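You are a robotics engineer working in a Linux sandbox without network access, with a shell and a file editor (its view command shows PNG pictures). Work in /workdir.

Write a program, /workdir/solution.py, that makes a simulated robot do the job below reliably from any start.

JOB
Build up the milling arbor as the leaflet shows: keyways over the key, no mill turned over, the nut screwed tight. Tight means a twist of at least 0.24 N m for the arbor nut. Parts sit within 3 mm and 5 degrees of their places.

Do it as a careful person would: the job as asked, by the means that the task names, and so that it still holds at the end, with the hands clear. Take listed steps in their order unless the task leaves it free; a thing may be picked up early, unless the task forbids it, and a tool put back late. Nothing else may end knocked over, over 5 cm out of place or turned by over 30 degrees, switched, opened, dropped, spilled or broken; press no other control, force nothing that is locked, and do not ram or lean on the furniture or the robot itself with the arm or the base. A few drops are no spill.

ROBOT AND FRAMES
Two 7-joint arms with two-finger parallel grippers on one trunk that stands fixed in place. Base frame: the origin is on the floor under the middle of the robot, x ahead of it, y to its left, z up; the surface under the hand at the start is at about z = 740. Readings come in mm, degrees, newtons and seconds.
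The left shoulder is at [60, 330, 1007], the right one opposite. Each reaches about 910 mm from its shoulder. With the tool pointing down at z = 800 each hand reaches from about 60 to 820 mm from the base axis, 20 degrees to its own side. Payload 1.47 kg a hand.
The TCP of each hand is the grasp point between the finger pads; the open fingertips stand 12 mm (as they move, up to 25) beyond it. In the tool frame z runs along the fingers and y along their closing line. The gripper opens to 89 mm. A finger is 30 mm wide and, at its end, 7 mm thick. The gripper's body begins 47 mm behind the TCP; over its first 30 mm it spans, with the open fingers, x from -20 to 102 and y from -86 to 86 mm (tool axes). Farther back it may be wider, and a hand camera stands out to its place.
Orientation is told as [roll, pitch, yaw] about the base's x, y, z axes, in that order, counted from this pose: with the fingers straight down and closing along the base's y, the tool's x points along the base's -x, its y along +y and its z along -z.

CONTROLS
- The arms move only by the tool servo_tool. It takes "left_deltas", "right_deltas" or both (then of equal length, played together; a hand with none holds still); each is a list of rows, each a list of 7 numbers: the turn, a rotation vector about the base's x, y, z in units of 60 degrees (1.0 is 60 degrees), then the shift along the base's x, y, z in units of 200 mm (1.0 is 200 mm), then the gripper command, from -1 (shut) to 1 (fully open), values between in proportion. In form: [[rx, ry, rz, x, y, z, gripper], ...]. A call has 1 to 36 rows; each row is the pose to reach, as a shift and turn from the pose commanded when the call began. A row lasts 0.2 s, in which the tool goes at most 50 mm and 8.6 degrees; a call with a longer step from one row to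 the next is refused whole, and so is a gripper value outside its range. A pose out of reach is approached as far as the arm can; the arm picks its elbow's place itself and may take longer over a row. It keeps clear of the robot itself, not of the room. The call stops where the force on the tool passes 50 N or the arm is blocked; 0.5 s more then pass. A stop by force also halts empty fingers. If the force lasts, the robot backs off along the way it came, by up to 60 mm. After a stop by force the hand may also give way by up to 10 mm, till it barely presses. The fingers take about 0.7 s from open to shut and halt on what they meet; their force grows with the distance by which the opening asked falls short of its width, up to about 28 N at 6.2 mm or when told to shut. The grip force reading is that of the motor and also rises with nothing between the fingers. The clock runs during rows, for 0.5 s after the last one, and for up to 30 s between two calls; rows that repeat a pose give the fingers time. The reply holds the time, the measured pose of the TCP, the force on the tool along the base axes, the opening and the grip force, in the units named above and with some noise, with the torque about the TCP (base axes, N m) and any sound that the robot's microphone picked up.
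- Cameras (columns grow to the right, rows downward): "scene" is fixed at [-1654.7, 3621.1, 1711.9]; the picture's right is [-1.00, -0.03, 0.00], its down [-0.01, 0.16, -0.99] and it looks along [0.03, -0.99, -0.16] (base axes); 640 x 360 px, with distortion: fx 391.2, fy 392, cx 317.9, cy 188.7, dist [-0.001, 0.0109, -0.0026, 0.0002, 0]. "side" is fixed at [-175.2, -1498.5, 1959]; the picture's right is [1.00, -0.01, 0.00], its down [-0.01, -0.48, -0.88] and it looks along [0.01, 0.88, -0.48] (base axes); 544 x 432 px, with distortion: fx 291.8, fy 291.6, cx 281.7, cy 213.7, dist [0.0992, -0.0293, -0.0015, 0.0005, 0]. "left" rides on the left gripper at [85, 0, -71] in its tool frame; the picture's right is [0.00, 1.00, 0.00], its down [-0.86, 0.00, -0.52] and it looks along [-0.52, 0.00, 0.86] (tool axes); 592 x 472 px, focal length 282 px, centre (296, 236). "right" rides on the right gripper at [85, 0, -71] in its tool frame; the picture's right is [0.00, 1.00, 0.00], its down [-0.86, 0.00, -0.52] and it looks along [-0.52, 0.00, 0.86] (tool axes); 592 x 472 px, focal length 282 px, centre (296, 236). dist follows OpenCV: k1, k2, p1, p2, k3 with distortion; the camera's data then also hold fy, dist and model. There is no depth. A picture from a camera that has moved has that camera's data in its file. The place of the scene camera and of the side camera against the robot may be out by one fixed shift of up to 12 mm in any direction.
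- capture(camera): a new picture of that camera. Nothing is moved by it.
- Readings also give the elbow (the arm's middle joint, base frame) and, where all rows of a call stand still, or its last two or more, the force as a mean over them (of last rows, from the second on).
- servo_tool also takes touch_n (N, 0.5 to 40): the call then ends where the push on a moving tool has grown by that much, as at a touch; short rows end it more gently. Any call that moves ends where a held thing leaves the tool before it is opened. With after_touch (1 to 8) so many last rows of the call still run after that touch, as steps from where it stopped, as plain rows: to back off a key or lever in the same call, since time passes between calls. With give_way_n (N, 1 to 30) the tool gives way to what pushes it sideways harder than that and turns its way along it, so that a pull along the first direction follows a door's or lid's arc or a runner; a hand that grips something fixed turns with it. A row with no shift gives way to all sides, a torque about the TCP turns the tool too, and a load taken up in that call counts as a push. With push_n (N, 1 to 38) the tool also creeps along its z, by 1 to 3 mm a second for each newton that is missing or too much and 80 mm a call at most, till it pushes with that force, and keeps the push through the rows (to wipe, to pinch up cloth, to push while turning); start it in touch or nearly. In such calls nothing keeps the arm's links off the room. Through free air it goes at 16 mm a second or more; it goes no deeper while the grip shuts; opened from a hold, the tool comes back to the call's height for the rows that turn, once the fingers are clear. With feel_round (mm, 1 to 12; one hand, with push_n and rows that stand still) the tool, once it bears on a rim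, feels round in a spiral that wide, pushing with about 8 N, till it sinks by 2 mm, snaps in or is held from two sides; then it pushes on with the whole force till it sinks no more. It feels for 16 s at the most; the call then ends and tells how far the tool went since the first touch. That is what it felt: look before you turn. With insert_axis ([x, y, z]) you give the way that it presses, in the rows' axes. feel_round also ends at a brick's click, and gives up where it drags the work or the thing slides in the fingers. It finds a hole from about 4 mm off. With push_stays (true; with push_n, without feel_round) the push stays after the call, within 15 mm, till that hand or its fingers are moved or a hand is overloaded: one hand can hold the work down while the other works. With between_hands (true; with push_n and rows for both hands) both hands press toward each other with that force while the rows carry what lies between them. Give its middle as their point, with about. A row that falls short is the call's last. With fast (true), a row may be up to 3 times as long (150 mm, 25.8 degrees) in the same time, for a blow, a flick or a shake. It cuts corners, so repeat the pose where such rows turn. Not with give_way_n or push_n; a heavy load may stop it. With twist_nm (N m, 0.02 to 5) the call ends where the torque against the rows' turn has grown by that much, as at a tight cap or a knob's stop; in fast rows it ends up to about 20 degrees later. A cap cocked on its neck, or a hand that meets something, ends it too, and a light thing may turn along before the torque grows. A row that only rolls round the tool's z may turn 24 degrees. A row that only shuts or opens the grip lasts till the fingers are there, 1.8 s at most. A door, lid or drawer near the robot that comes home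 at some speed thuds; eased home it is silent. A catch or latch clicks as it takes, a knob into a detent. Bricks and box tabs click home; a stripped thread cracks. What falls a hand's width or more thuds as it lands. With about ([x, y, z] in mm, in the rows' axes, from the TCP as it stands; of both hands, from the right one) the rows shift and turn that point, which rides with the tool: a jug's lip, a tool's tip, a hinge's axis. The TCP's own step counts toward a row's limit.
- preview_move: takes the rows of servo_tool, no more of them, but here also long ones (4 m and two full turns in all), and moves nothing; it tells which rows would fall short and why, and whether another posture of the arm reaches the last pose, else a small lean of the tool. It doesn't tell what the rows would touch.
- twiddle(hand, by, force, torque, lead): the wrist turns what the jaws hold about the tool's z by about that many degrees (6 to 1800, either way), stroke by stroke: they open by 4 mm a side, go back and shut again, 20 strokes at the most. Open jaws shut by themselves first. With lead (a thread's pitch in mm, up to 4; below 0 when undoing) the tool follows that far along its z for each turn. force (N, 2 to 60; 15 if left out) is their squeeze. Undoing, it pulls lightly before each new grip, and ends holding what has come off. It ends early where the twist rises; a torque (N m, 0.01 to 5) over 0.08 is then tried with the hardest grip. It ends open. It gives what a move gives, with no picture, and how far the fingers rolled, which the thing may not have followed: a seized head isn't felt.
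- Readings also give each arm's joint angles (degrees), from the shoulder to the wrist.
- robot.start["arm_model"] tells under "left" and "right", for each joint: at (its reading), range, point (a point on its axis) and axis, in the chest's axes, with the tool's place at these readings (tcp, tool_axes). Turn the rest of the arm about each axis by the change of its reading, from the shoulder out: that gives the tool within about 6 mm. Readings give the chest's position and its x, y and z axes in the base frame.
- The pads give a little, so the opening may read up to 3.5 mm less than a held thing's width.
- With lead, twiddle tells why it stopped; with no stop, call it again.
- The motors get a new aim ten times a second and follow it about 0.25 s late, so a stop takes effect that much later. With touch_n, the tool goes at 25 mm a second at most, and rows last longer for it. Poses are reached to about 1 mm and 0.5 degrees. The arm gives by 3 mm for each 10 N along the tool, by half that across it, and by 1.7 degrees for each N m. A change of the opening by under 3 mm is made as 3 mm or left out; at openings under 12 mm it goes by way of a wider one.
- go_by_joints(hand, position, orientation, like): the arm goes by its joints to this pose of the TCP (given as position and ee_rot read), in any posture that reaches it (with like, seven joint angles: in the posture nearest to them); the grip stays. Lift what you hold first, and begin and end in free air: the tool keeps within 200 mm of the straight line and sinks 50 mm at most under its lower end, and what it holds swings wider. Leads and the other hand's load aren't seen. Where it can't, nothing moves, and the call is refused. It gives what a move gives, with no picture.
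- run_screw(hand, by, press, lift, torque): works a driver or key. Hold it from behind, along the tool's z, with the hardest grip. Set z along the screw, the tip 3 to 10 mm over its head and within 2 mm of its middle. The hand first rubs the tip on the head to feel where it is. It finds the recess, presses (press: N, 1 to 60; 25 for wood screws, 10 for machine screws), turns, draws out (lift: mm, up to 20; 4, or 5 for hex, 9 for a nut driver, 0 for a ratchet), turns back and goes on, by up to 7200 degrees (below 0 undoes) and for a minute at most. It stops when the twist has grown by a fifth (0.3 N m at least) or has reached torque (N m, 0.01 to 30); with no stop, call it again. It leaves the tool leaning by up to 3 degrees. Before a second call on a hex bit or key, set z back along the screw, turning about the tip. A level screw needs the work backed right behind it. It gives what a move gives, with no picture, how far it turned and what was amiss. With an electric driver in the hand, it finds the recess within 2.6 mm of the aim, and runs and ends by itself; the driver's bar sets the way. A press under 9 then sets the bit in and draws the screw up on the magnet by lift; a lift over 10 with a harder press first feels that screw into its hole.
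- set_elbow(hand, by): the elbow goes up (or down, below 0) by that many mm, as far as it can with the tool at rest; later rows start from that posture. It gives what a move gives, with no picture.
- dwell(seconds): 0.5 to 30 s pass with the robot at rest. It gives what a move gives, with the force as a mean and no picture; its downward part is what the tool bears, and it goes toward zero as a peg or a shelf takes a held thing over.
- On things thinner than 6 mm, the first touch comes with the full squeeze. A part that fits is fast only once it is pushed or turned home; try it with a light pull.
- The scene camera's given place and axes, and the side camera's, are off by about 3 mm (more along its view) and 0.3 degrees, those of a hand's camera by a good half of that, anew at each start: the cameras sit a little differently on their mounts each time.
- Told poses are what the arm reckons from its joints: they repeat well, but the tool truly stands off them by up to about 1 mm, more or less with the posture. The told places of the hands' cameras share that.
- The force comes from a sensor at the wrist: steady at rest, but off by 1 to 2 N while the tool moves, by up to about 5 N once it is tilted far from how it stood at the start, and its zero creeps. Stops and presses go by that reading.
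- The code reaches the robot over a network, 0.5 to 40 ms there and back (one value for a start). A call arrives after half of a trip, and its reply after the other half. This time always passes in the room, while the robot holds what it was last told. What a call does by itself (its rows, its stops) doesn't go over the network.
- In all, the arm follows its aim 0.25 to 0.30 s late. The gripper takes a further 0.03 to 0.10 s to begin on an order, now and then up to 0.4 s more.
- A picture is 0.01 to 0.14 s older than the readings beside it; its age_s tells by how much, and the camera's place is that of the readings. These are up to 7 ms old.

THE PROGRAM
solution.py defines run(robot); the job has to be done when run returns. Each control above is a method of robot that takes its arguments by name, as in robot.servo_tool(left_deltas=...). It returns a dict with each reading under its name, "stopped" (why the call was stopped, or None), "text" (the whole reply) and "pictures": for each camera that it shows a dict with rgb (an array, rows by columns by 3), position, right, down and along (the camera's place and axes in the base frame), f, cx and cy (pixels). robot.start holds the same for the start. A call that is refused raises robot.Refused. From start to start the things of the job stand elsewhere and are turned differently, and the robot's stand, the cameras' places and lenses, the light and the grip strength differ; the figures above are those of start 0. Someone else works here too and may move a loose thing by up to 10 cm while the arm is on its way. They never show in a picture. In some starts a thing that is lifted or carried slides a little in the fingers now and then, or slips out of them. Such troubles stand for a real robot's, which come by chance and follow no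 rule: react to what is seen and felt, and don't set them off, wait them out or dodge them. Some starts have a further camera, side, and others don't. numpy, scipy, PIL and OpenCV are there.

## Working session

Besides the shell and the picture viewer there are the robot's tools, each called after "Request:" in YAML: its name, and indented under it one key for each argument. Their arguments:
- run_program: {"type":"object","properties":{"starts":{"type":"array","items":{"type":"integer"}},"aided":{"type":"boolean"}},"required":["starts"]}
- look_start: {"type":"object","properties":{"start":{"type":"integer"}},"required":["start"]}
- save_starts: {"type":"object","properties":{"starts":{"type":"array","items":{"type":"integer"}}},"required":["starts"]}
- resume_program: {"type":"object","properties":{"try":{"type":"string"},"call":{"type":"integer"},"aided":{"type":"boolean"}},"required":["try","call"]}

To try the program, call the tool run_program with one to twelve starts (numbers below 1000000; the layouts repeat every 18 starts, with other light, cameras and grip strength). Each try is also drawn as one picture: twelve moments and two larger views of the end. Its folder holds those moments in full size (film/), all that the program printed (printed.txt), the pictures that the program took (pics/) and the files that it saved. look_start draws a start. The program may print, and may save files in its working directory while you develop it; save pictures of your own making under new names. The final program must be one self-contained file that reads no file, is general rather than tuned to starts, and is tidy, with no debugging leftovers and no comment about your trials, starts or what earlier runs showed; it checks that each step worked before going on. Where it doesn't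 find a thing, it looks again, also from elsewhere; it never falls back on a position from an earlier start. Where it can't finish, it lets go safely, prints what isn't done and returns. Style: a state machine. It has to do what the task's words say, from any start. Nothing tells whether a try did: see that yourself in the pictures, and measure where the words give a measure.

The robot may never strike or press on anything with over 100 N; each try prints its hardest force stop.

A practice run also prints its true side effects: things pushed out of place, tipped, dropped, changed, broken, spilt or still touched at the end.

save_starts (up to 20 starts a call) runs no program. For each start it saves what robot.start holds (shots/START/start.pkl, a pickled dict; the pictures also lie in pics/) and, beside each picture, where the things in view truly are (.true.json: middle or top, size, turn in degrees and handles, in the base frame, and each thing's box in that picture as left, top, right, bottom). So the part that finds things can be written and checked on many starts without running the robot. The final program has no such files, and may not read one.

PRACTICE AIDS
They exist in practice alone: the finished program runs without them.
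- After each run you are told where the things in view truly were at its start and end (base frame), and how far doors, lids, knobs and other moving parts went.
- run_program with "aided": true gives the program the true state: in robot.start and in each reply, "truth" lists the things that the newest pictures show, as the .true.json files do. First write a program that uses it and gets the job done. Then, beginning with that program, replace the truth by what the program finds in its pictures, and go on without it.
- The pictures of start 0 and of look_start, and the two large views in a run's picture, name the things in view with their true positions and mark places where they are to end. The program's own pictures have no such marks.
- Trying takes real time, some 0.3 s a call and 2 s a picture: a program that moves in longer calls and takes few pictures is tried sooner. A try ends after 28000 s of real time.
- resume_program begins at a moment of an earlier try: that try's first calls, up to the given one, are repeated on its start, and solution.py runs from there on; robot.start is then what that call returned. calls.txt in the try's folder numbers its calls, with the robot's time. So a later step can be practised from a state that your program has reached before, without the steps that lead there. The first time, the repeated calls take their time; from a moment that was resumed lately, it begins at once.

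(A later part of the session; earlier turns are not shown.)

View /workdir/view/starts0.png

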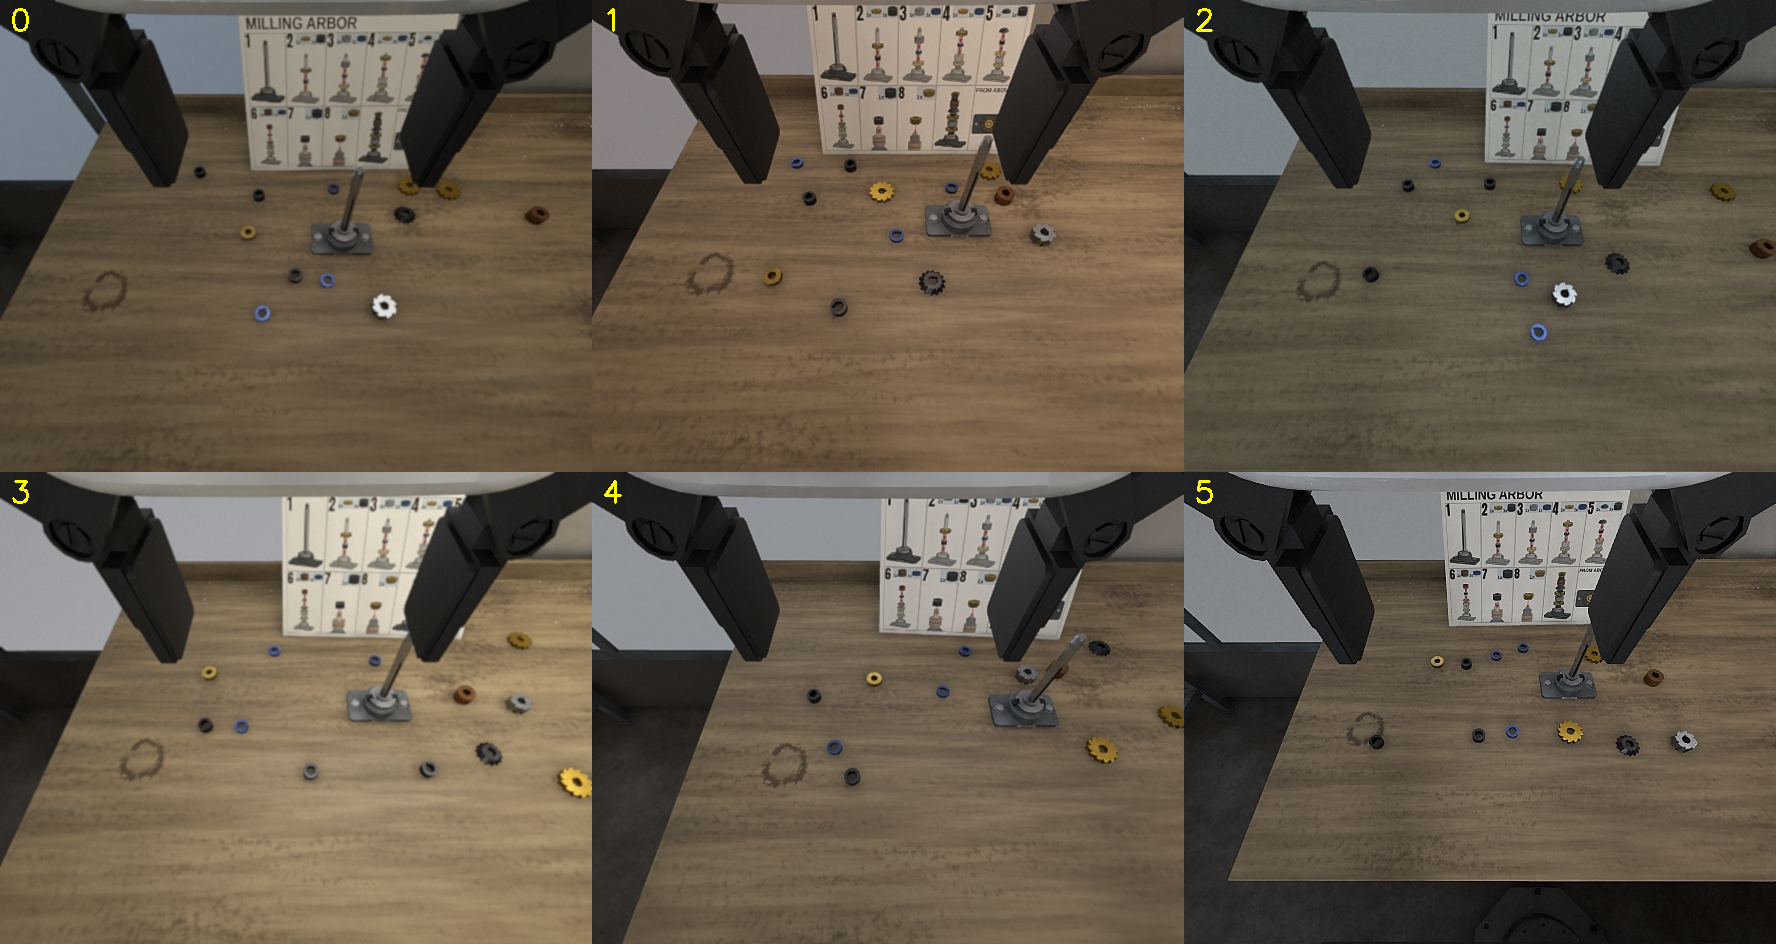

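View /workdir/view/starts1.png

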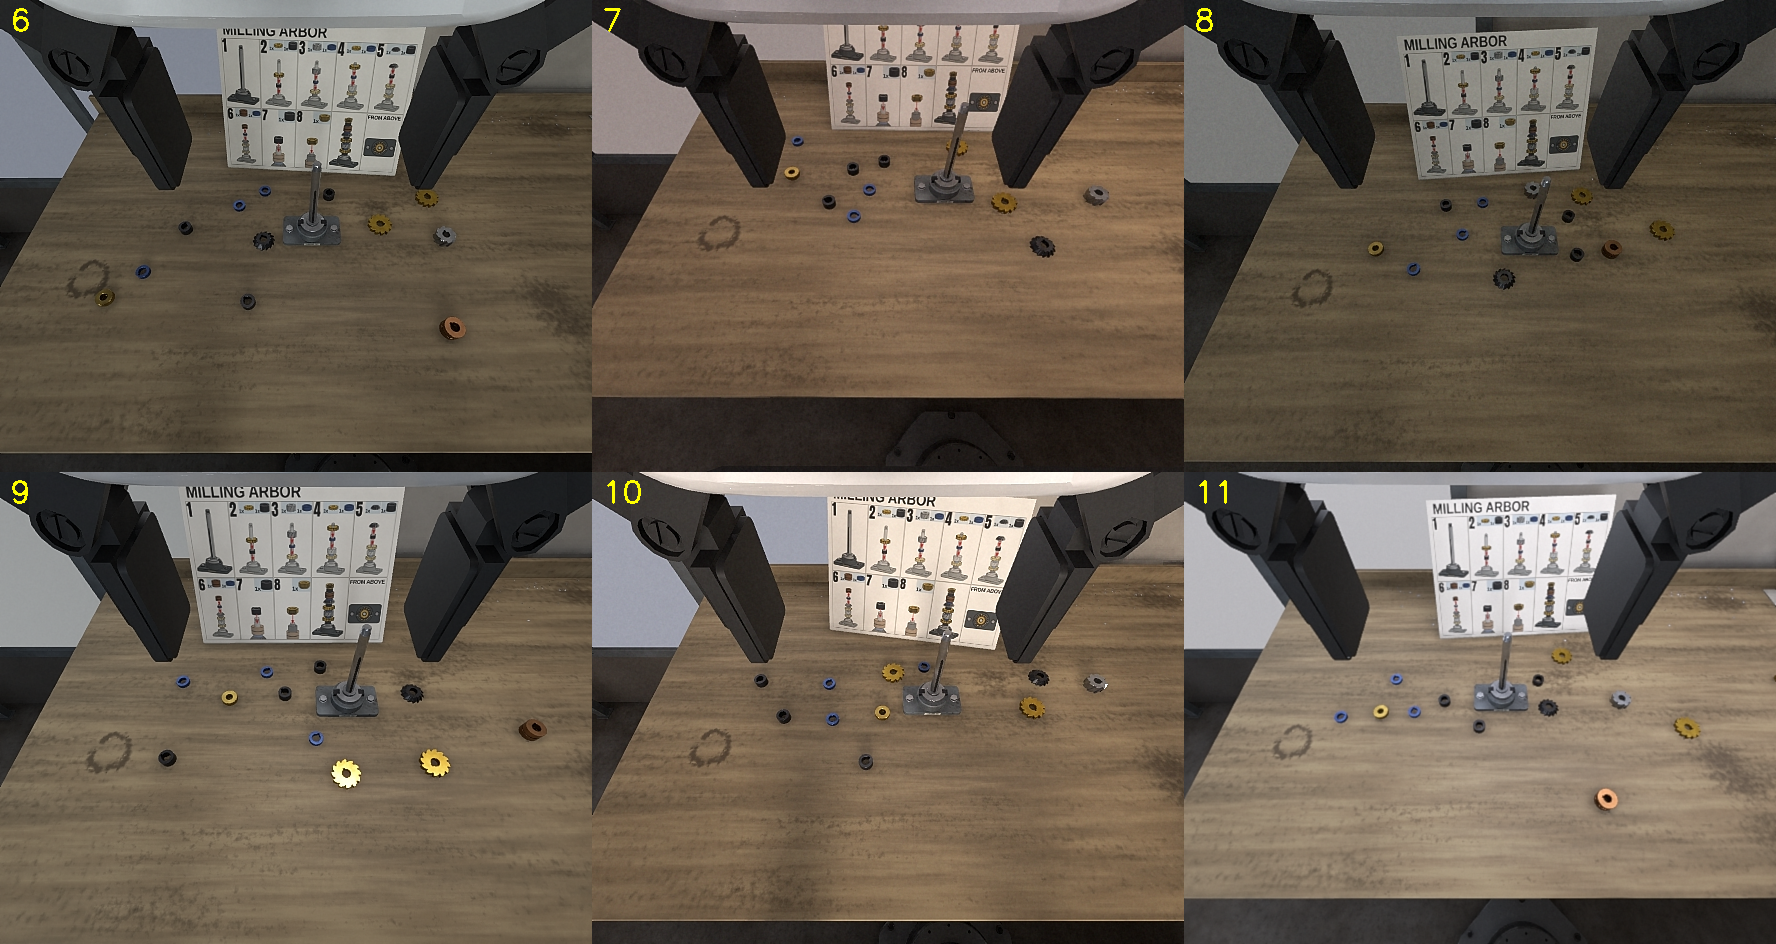

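View /workdir/view/starts2.png

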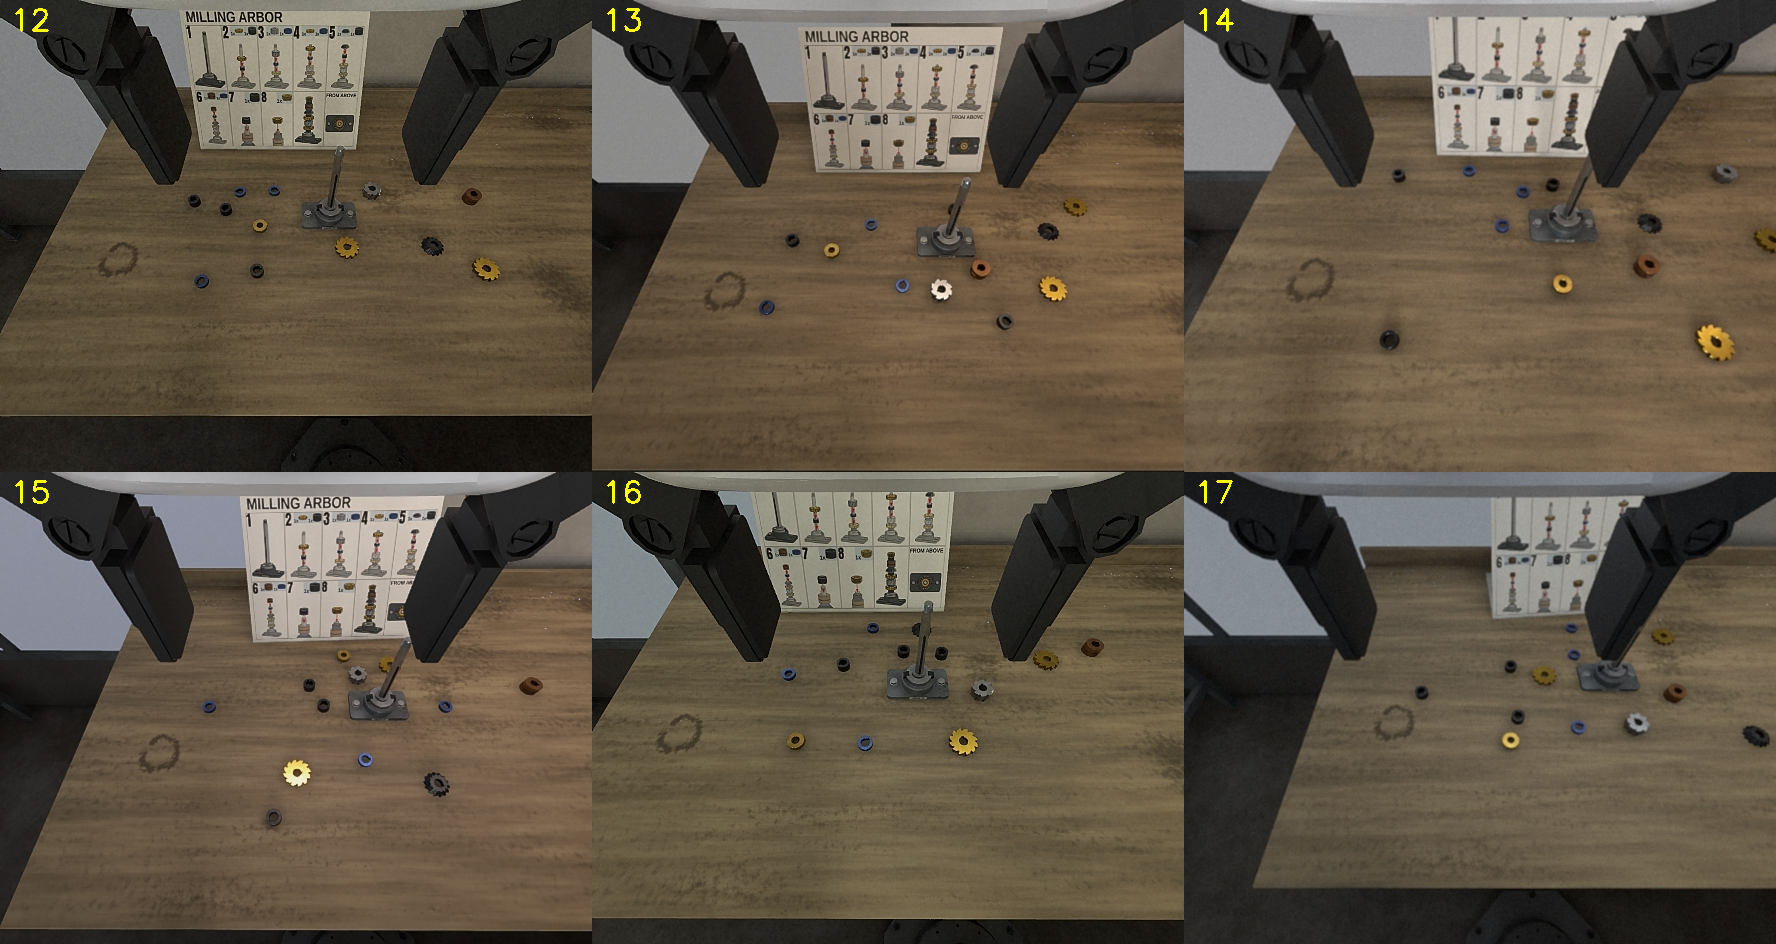

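```bash
mkdir -p /workdir/dev; cd /workdir; cat > dev/lib0.py <<'EOF'
import numpy as np, cv2, pickle
from scipy.spatial.transform import Rotation as Rot
R0 = np.diag([-1.0, 1.0, -1.0])
def rot(rpy): return Rot.from_euler('xyz', rpy, degrees=True).as_matrix() @ R0
class B:
    def __init__(s, robot):
        s.r = robot; s.last = robot.start; s.grip = {'left':1.0,'right':1.0}; s.n=0
    def pose(s, h):
        return np.array(s.last[h+'_position'], float), rot(s.last[h+'_ee_rot'])
    def rows(s, h, p, R, g=None, step=40, ang=7.5, hold=1):
        p0, Rc = s.pose(h)
        d = np.array(p, float)-p0
        w = Rot.from_matrix(R @ Rc.T).as_rotvec(degrees=True)
        n = max(1, int(np.ceil(max(np.linalg.norm(d)/step, np.linalg.norm(w)/ang))))
        g = s.grip[h] if g is None else g
        rows = [list(w*k/n/60)+list(d*k/n/200)+[g] for k in range(1, n+1)]
        return rows + [rows[-1]]*hold
    def move(s, h, p, R, g=None, step=40, ang=7.5, hold=1, **kw):
        if g is not None: s.grip[h] = g
        while True:
            rows = s.rows(h, p, R, g, step, ang, hold)
            s.last = s.r.servo_tool(**{h+'_deltas': [[float(v) for v in r] for r in rows[:36]]}, **kw)
            if len(rows) <= 36 or s.last['stopped']: break
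        s.show(h, p)
        return s.last
    def show(s, h, p=None):
        L = s.last
        print(h, 'aim', None if p is None else np.round(p,1), 'at', L[h+'_position'], L[h+'_ee_rot'], 'F', L[h+'_force'], 'T', L[h+'_wrist_torque'], 'w', L[h+'_gripper_width'], L[h+'_finger_force'], 'q', L[h+'_joint angles'], 'stop', L['stopped'], 'pics', list(L.get('pictures',{})))
    def snap(s, cam, name):
        r = s.r.capture(camera=cam)
        pic = r['pictures'][cam]
        pickle.dump({'pic':pic,'read':{k:v for k,v in s.last.items() if k!='pictures'}}, open(name+'.pkl','wb'))
        return pic
EOF
cat dev/lib0.py > solution.py; cat >> solution.py <<'EOF'
def run(robot):
    b = B(robot)
    b.move('right', [335,-350,1167], rot([0,0,0]))
    print(b.last['text'])
    b.move('left', [720,0,1060], rot([0,-20,0])); b.snap('left','leaf0')
    print(b.last['text'])
    for i,(x,y,z) in enumerate([(800,90,1020),(800,-90,1020)]):
        b.move('left', [x,y,z], rot([0,-10,0])); b.snap('left',f'leaf{i+1}')
    b.move('left', [590,0,1060], rot([0,0,0]))
    b.move('left', [590,0,975], rot([0,0,0])); b.snap('left','top0')
    b.move('left', [520,0,975], rot([0,-30,0]))
    b.move('left', [520,0,900], rot([0,-45,0])); b.snap('left','arb0')
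    b.move('left', [520,0,850], rot([0,-45,0])); b.snap('left','arb1')
    b.move('left', [436,153,900], rot([0,0,0]))
    b.move('left', [436,153,790], rot([0,0,0])); b.snap('left','short')
    b.move('left', [507,94,790], rot([0,0,0])); b.snap('left','long')
    b.move('left', [446,-62,800], rot([0,0,0])); b.snap('left','slab')
    b.move('left', [446,153,900], rot([0,0,0]))
    b.move('left', [602,192,900], rot([0,0,0]))
    b.move('left', [602,192,790], rot([0,0,0])); b.snap('left','nut')
    b.move('left', [450,300,1000], rot([0,0,0]))
    b.move('right', [645,-421,900], rot([0,0,0]))
    b.move('right', [645,-421,800], rot([0,0,0])); b.snap('right','bush')
    b.move('right', [718,-254,790], rot([0,0,0])); b.snap('right','side')
    b.move('right', [652,-143,790], rot([0,0,0])); b.snap('right','angle')
    b.move('right', [652,-143,1000], rot([0,0,0]))
    print(robot.capture(camera='right')['text'])
EOF
```

```text
(no output)
```

Request:
run_program:
  starts: [0]

```text
start 0: the program ran to its end; ended at 38 s after 36 calls; force stops 0; side effects: none; picture: runs/002_start0/film.png
truly, at the start (base frame, mm): long collar middle [701.0, 177.0, 748.0], turned 25.0 degrees; side mill middle [718.0, -254.0, 745.0], turned -160.0 degrees; short collar middle [436.0, 153.0, 744.0], turned 65.0 degrees; slab mill middle [446.0, -62.0, 750.0], turned 153.0 degrees; short collar middle [498.0, 34.0, 744.0], turned -45.0 degrees; side mill middle [731.0, -168.0, 745.0], turned 152.0 degrees; long collar middle [507.0, 94.0, 748.0], turned -115.0 degrees; angle mill middle [652.0, -143.0, 745.0], turned -175.0 degrees; short collar middle [723.0, 7.0, 744.0], turned -46.0 degrees; running bush middle [645.0, -421.0, 751.0], turned -14.0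 degrees; long collar middle [771.0, 322.0, 748.0], turned -4.0 degrees; arbor nut middle [602.0, 192.0, 747.0], turned -124.0 degrees
truly, at the end (base frame, mm): long collar middle [701.0, 177.0, 748.0], turned 25.0 degrees; side mill middle [718.0, -254.0, 745.0], turned -160.0 degrees; slab mill middle [446.0, -62.0, 750.0], turned 153.0 degrees; side mill middle [731.0, -168.0, 745.0], turned 152.0 degrees; long collar middle [507.0, 94.0, 748.0], turned -115.0 degrees; angle mill middle [652.0, -143.0, 745.0], turned -175.0 degrees; short collar middle [723.0, 7.0, 744.0], turned -46.0 degrees; running bush middle [645.0, -421.0, 751.0], turned -14.0 degrees; long collar middle [771.0, 322.0, 748.0], turned -4.0 degrees; arbor nut middle [602.0, 192.0, 747.0], turned -124.0 degrees; leaflet middle [881.0, -7.0, 873.0], turned -89.0 degrees
w 88.8 0.0 q [56.7, 17.6, -18.0, 125.0, -85.0, 22.3, -61.8] stop None pics []
left aim [436 153 900] at [435.7, 152.5, 900.2] [0.2, -0.3, 0.0] F [-0.1, -0.1, 0.5] T [0.03, -0.01, 0.0] w 88.8 0.0 q [40.2, -5.6, -14.6, 134.7, -2.2, 50.6, -152.9] stop None pics []
left aim [436 153 790] at [436.1, 153.7, 790.1] [0.0, 0.1, 0.1] F [0.0, 0.2, 0.4] T [-0.02, 0.03, 0.0] w 88.8 0.1 q [38.9, 8.8, -13.4, 140.1, 4.0, 31.5, -157.8] stop None pics []
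left aim [507  94 790] at [507.2, 93.9, 789.9] [-0.1, 0.1, 0.1] F [-0.1, 0.2, 0.3] T [-0.03, -0.02, 0.0] w 88.8 0.2 q [40.7, 22.5, -13.2, 120.0, 8.2, 38.3, -158.0] stop None pics []
left aim [446 -62 800] at [445.8, -62.4, 799.8] [0.0, 0.0, 0.0] F [-0.4, -0.3, 0.1] T [0.04, -0.06, 0.0] w 88.8 0.0 q [54.0, 28.0, -9.3, 108.8, 6.4, 43.6, -138.8] stop None pics []
left aim [446 153 900] at [445.9, 153.7, 900.7] [-0.1, 0.0, 0.1] F [-0.2, 0.1, -0.1] T [-0.01, -0.04, 0.0] w 88.8 0.2 q [40.9, -3.9, -16.3, 132.7, -1.3, 51.0, -154.4] stop None pics []
left aim [602 192 900] at [601.8, 191.9, 899.5] [0.0, -0.2, -0.4] F [-0.2, 0.0, -0.1] T [0.0, -0.03, 0.0] w 88.8 0.0 q [33.9, 21.9, -22.4, 101.7, 9.6, 58.1, -172.5] stop None pics []
left aim [602 192 790] at [602.2, 191.8, 789.7] [0.1, 0.2, 0.0] F [-0.1, 0.1, 0.4] T [-0.01, -0.01, 0.0] w 88.8 0.1 q [30.6, 31.7, -18.0, 106.2, 13.4, 44.4, -174.6] stop None pics []
left aim [ 450  300 1000] at [449.6, 300.2, 1000.6] [0.1, 0.1, 0.0] F [-0.2, 0.0, -0.2] T [0.0, -0.03, 0.0] w 88.8 0.1 q [27.6, -17.5, -20.8, 128.0, -6.6, 68.6, -169.8] stop None pics []
right aim [ 645 -421  900] at [645.3, -421.6, 898.9] [0.1, 0.0, 0.1] F [0.0, 0.1, -0.2] T [-0.01, 0.0, 0.0] w 88.8 0.1 q [123.0, -49.0, -111.1, 89.2, -46.8, 74.8, -161.9] stop None pics []
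right aim [ 645 -421  800] at [645.0, -420.5, 800.9] [0.1, 0.0, 0.0] F [0.1, -0.1, 0.0] T [0.01, 0.01, 0.0] w 88.8 0.1 q [124.5, -56.7, -116.8, 93.7, -54.8, 65.7, -157.8] stop None pics []
right aim [ 718 -254  790] at [718.2, -253.7, 789.6] [-0.1, 0.1, -0.1] F [0.0, 0.2, -0.3] T [-0.03, -0.01, 0.0] w 88.8 0.1 q [153.6, -66.5, -120.8, 69.7, -55.8, 72.5, -148.7] stop None pics []
right aim [ 652 -143  790] at [651.3, -143.3, 791.0] [-0.1, 0.1, -0.1] F [0.0, 0.0, 0.2] T [0.01, -0.01, 0.0] w 88.8 0.0 q [156.0, -61.0, -118.8, 85.1, -55.9, 67.9, -133.2] stop None pics []
right aim [ 652 -143 1000] at [652.3, -142.6, 999.9] [0.0, -0.2, 0.0] F [0.3, 0.2, 0.4] T [-0.02, 0.03, 0.0] w 88.8 0.0 q [159.4, -48.3, -110.8, 67.6, -44.4, 90.4, -140.7] stop None pics []
taken
```

```bash
cd /workdir; ls runs/002_start0 runs/002_start0/*/ | head -80; head -c 3500 runs/002_start0/printed.txt; cat runs/002_start0/calls.txt | head -5
```

```text
runs/002_start0:
angle.pkl
arb0.pkl
arb1.pkl
bush.pkl
calls.txt
film
film.png
leaf0.pkl
leaf1.pkl
leaf2.pkl
long.pkl
nut.pkl
pics
printed.txt
short.pkl
side.pkl
slab.pkl
solution.py
top0.pkl

runs/002_start0/film/:
00_0s.png
01_5s.png
02_5s.png
03_11s.png
04_17s.png
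05_17s.png
06_22s.png
07_22s.png
08_28s.png
09_34s.png
10_34s.png
11_38s.png

runs/002_start0/pics/:
000_left.json
000_left.png
000_right.json
000_right.png
000_scene.json
000_scene.png
000_side.json
000_side.png
003_left.json
003_left.png
006_left.json
006_left.png
008_left.json
008_left.png
011_left.json
011_left.png
015_left.json
015_left.png
017_left.json
017_left.png
021_left.json
021_left.png
023_left.json
023_left.png
025_left.json
025_left.png
030_left.json
030_left.png
035_right.json
035_right.png
038_right.json
038_right.png
040_right.json
040_right.png
042_right.json
042_right.png
right aim [ 335 -350 1167] at [334.9, -350.5, 1167.3] [0.1, 0.0, 0.1] F [0.1, 0.4, 0.2] T [-0.05, 0.02, 0.0] w 88.8 0.0 q [62.1, -49.0, -32.3, 112.6, -25.3, 109.6, -149.5] stop None pics []
time_s: 1.6
left_position: [380.0, 93.7, 1177.0]
left_ee_rot: [0.0, -0.1, 0.0]
left_force: [-0.1, 0.3, 0.4]
left_wrist_torque: [-0.04, -0.02, 0.0]
left_gripper_width: 88.8
left_finger_force: 0.0
left_joint angles: [42.3, -11.9, -4.9, 94.7, -1.1, 97.1, -142.5]
left_elbow: [56.2, 339.1, 1304.0]
right_position: [334.9, -350.5, 1167.3]
right_ee_rot: [0.1, 0.0, 0.1]
right_force: [0.1, 0.4, 0.2]
right_wrist_torque: [-0.05, 0.02, 0.0]
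right_gripper_width: 88.8
right_finger_force: 0.0
right_joint angles: [62.1, -49.0, -32.3, 112.6, -25.3, 109.6, -149.5]
right_elbow: [-5.1, -513.0, 1232.9]
right joints allow a turn about the tool's z of: [360.0, -80.0]
chest position: [-0.1, -0.0, 1006.9]
chest axes: [[1.0, -0.0001, 0.0], [0.0001, 1.0, 0.0], [0.0, 0.0, 1.0]]
left aim [ 720    0 1060] at [720.1, 0.1, 1060.8] [-0.3, -20.1, 0.2] F [-0.1, 0.2, 0.5] T [-0.03, 0.0, -0.02] w 88.8 0.1 q [31.6, 50.7, -6.5, 32.7, -4.3, 79.0, -151.4] stop None pics []
time_s: 4.5
left_position: [720.1, 0.1, 1060.8]
left_ee_rot: [-0.3, -20.1, 0.2]
left_force: [-0.1, 0.2, 0.5]
left_wrist_torque: [-0.03, 0.0, -0.02]
left_gripper_width: 88.8
left_finger_force: 0.1
left_joint angles: [31.6, 50.7, -6.5, 32.7, -4.3, 79.0, -151.4]
left_elbow: [284.0, 199.0, 1152.0]
right_position: [334.9, -350.0, 1167.4]
right_ee_rot: [0.0, 0.0, 0.1]
right_force: [0.0, 0.2, 0.1]
right_wrist_torque: [-0.03, -0.01, 0.0]
right_gripper_width: 88.8
right_finger_force: 0.1
right_joint angles: [62.2, -48.9, -32.3, 112.6, -25.3, 109.6, -149.5]
right_elbow: [-5.1, -513.0, 1232.9]
left joints allow a turn about the tool's z of: [20.0, -330.0]
chest position: [-0.2, -0.0, 1006.9]
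chest axes: [[1.0, 0.0, 0.0001], [0.0, 1.0, 0.0], [-0.0001, 0.0, 1.0]]
left aim [ 800   90 1020] at [725.7, 7.7, 1056.3] [-0.1, -19.3, -0.2] F [-0.6, -0.1, 0.7] T [0.02, -0.05, 0.0] w 88.8 0.1 q [29.9, 57.7, -6.4, 20.2, -3.1, 84.9, -153.1] stop None pics []
left aim [ 800  -90 1020] at [725.9, 7.6, 1055.5] [0.0, -19.2, -0.2] F [-0.3, 0.0, 0.1] T [0.0, -0.04, 0.0] w 88.8 0.0 q [29.9, 57.7, -6.5, 20.3, -3.2, 84.9, -153.1] stop None pics []
left aim [ 590    0 1060] at [589.5, -0.3, 1060.2] [0.0, -0.2, 0.1] F [0.0, 0.2, 0.5] T [-0.02, 0.01, 0.0] w 88.8 0.1 q [35.6, 34.0, -6.5, 54.8, 3.5, 91.3, -149.5] stop None pics []
left aim [590   0 975] at [590.0, 0.4, 974.1] [0.1, 0.1, 0.1] F [-0.3, 0.0, 0.5] T [0.0, -0.05, 0.01] w 88.8 0.0 q [35.6, 31.6, -5.4, 72.6, 2.9, 76.1, -149.5] stop None pics []
left aim [520   0 975] at [520.0, -0.3, 975.2] [0.0, -30.0, -0.1] F [0.1, -0.2, 0.1] T [0.04, 0.02, 0.02] w 88.8 0.0 q [49.1, 4.4, -8.8, 119.0, -31.3, 37.1, -117.6] stop None pics []
left aim [520   0 900] at [520.2, 0.4, 899.5] [-0.2, -44.9, 0.3] F [-0.4, -0.1, 0.3] T [0.01, -0.02, 0.01] w 88.8 0.0 q [53.1, 10.7, -13.3, 126.2, -75.9, 25.8, -73.0] stop None pics []
left aim [520   0 850] at [520.0, -0.4, 850.2] [0.0, -44.8, -0.2] F [-0.2, -0.4, 0.1] T [0.04, -0.01, 0.03] w 88.8 0.0 q [56.7, 17.6, -18.0, 125.0, -85.0, 22.3, -61.8] stop None pics []
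left aim [436 153 900] at [435.7, 152.5, 900.2] [0.2, -0.3, 0.0] F [-0.1, -0.1, 0.5] T [0.03, -0.01, 0.0] w 88.8 0.0 q [40.2, -5.6, -14.6, 134.7, -2.2, 50.6, -152.9] stop None pics []
left aim [436 153 790] at [436.1, 153.7, 790.1] [0.0, 0.1, 0.1] F [0.0, 0.2, 0.4] T [-0.02, 0.03, 0.0] w 88.8 0.1 q [38.9, 8.8, -13.4, 1 1.6 s servo_tool
2 4.5 s servo_tool
3 4.5 s capture
4 5.5 s servo_tool
5 5.5 s capture
```

```bash
cd /workdir; cat > dev/vw.py <<'EOF'
import pickle,cv2,numpy as np
def load(run,n):
    return pickle.load(open(f'/workdir/runs/{run}/{n}.pkl','rb'))
def up(pic): return pic['rgb'][::-1,::-1,::-1].copy()
def big(im,k): return cv2.resize(im,None,fx=k,fy=k,interpolation=cv2.INTER_CUBIC)
def grid(ims,c):
    h=max(i.shape[0] for i in ims); w=max(i.shape[1] for i in ims)
    ims=[cv2.copyMakeBorder(i,0,h-i.shape[0],0,w-i.shape[1],cv2.BORDER_CONSTANT) for i in ims]
    while len(ims)%c: ims.append(np.zeros_like(ims[0]))
    return np.vstack([np.hstack(ims[i:i+c]) for i in range(0,len(ims),c)])
def save(n,im): cv2.imwrite(f'/workdir/view/{n}.png',im)
EOF
cd dev; python3 -c "
from vw import *
r='002_start0'
save('a',big(up(load(r,'leaf1')['pic']),2.5))
save('b',grid([up(load(r,n)['pic']) for n in ['top0','arb0','arb1']],3))
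save('c',grid([big(up(load(r,n)['pic'])[120:280,216:376],2.5) for n in ['short','long','slab','nut','bush','side','angle']],4))
"
```

```text
(no output)
```

View /workdir/view/a.png

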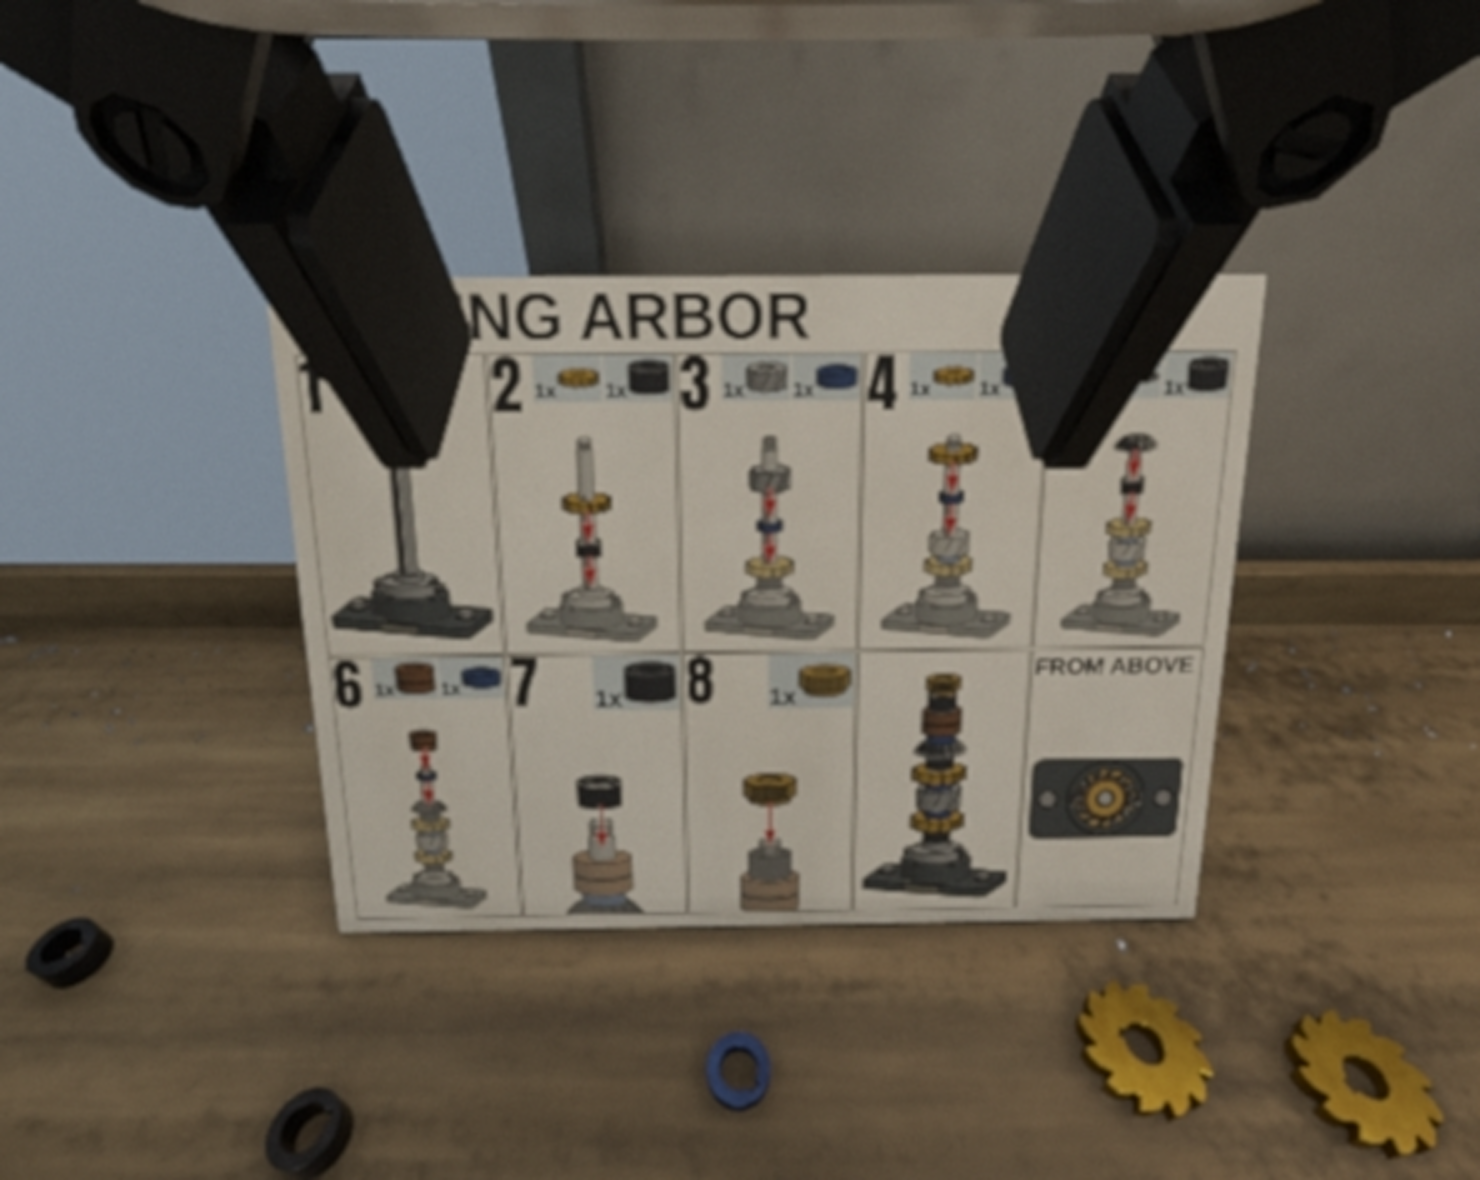

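View /workdir/view/b.png

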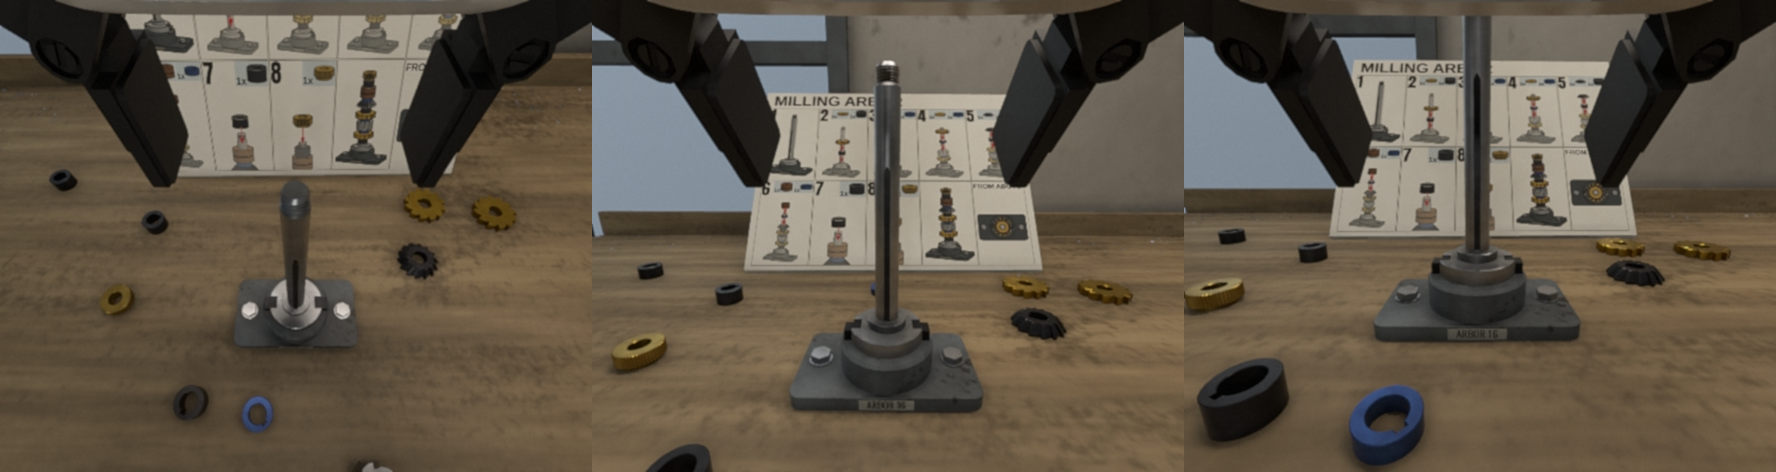

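View /workdir/view/c.png

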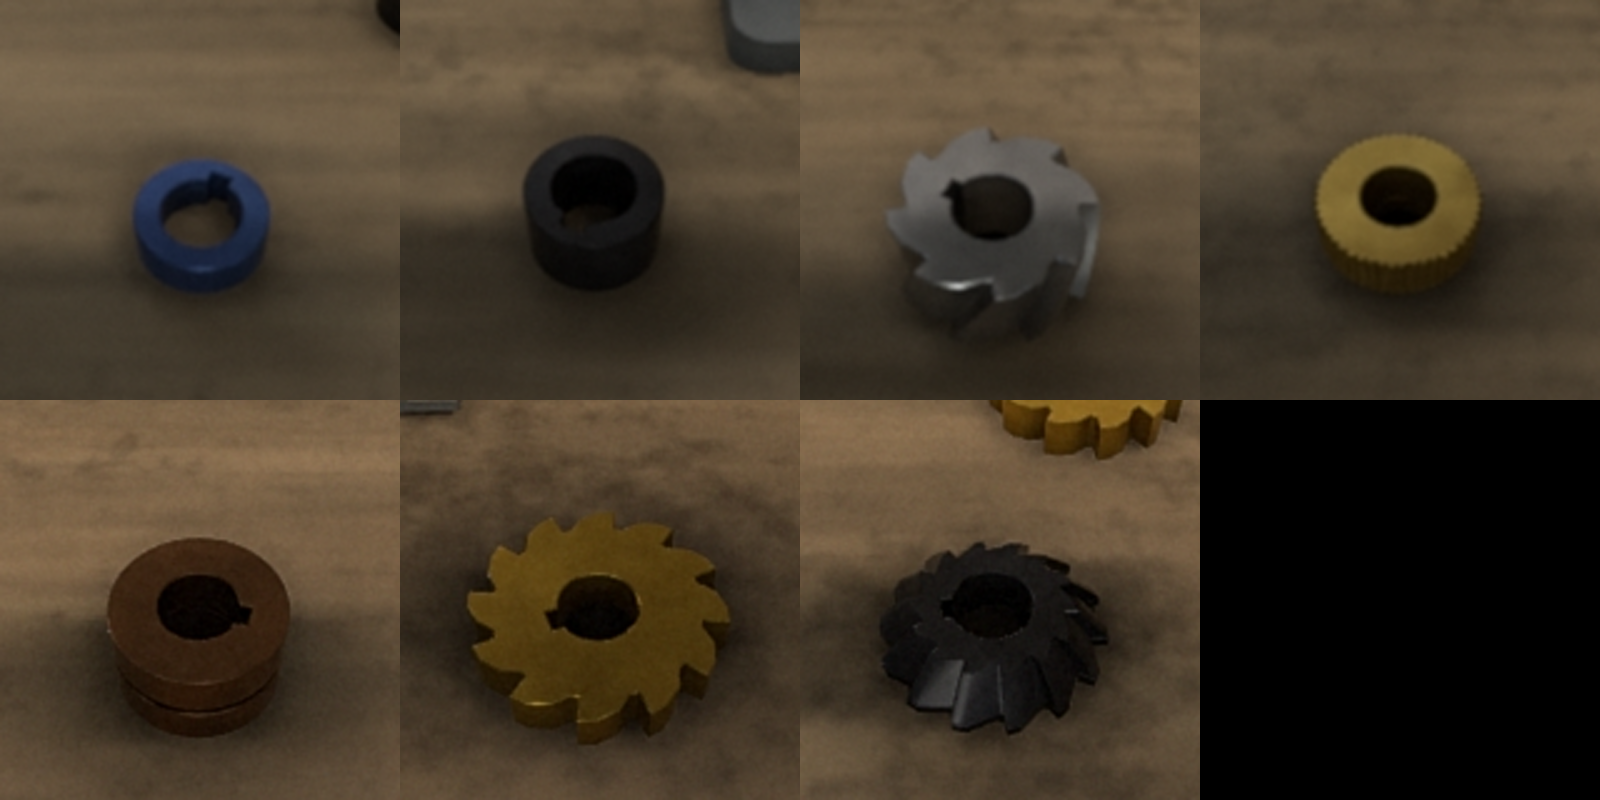

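```bash
cd /workdir/dev; cat >> vw.py <<'EOF'
def project(pic,P):
    d=np.asarray(P,float)-np.asarray(pic['position'],float)
    z=d@np.asarray(pic['along']); return np.stack([pic['cx']+pic['f']*(d@np.asarray(pic['right']))/z, pic['cy']+pic['f']*(d@np.asarray(pic['down']))/z],-1)
def warp(pic,o,u,v,nu,nv,interp=cv2.INTER_CUBIC):
    a,b=np.meshgrid(np.arange(nu),np.arange(nv))
    P=np.asarray(o,float)+a[...,None]*np.asarray(u,float)+b[...,None]*np.asarray(v,float)
    q=project(pic,P).astype(np.float32)
    return cv2.remap(pic['rgb'][...,::-1].copy(),q[...,0]-0.5,q[...,1]-0.5,interp)
def gam(im,g=0.6): return (255*(im/255.)**g).astype(np.uint8)
EOF
python3 -c "
from vw import *
r='002_start0'
ims=[]
for x in [590,582]:
  for n in ['top0','arb0','arb1']:
    pic=load(r,n)['pic']
    im=gam(warp(pic,[x,25,965],[0,-.2,0],[0,0,-.2],250,1000))
    for z in range(770,965,10):
        y=int((965-z)*5); cv2.line(im,(0,y),(30,y),(0,255,255),1); cv2.putText(im,str(z),(0,y-2),0,.4,(0,255,255))
    ims.append(im)
save('a',grid(ims,6))
import json,glob
print(set((x['name'],x['tilt']) for f in glob.glob('../shots/*/pics/*.true.json') for x in json.load(open(f))['things']))
"
```

```text
{('side mill', 0), ('short collar', 0), ('running bush', 0), ('arbor nut', 0), ('angle mill', 0), ('slab mill', 0), ('long collar', 0)}
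```

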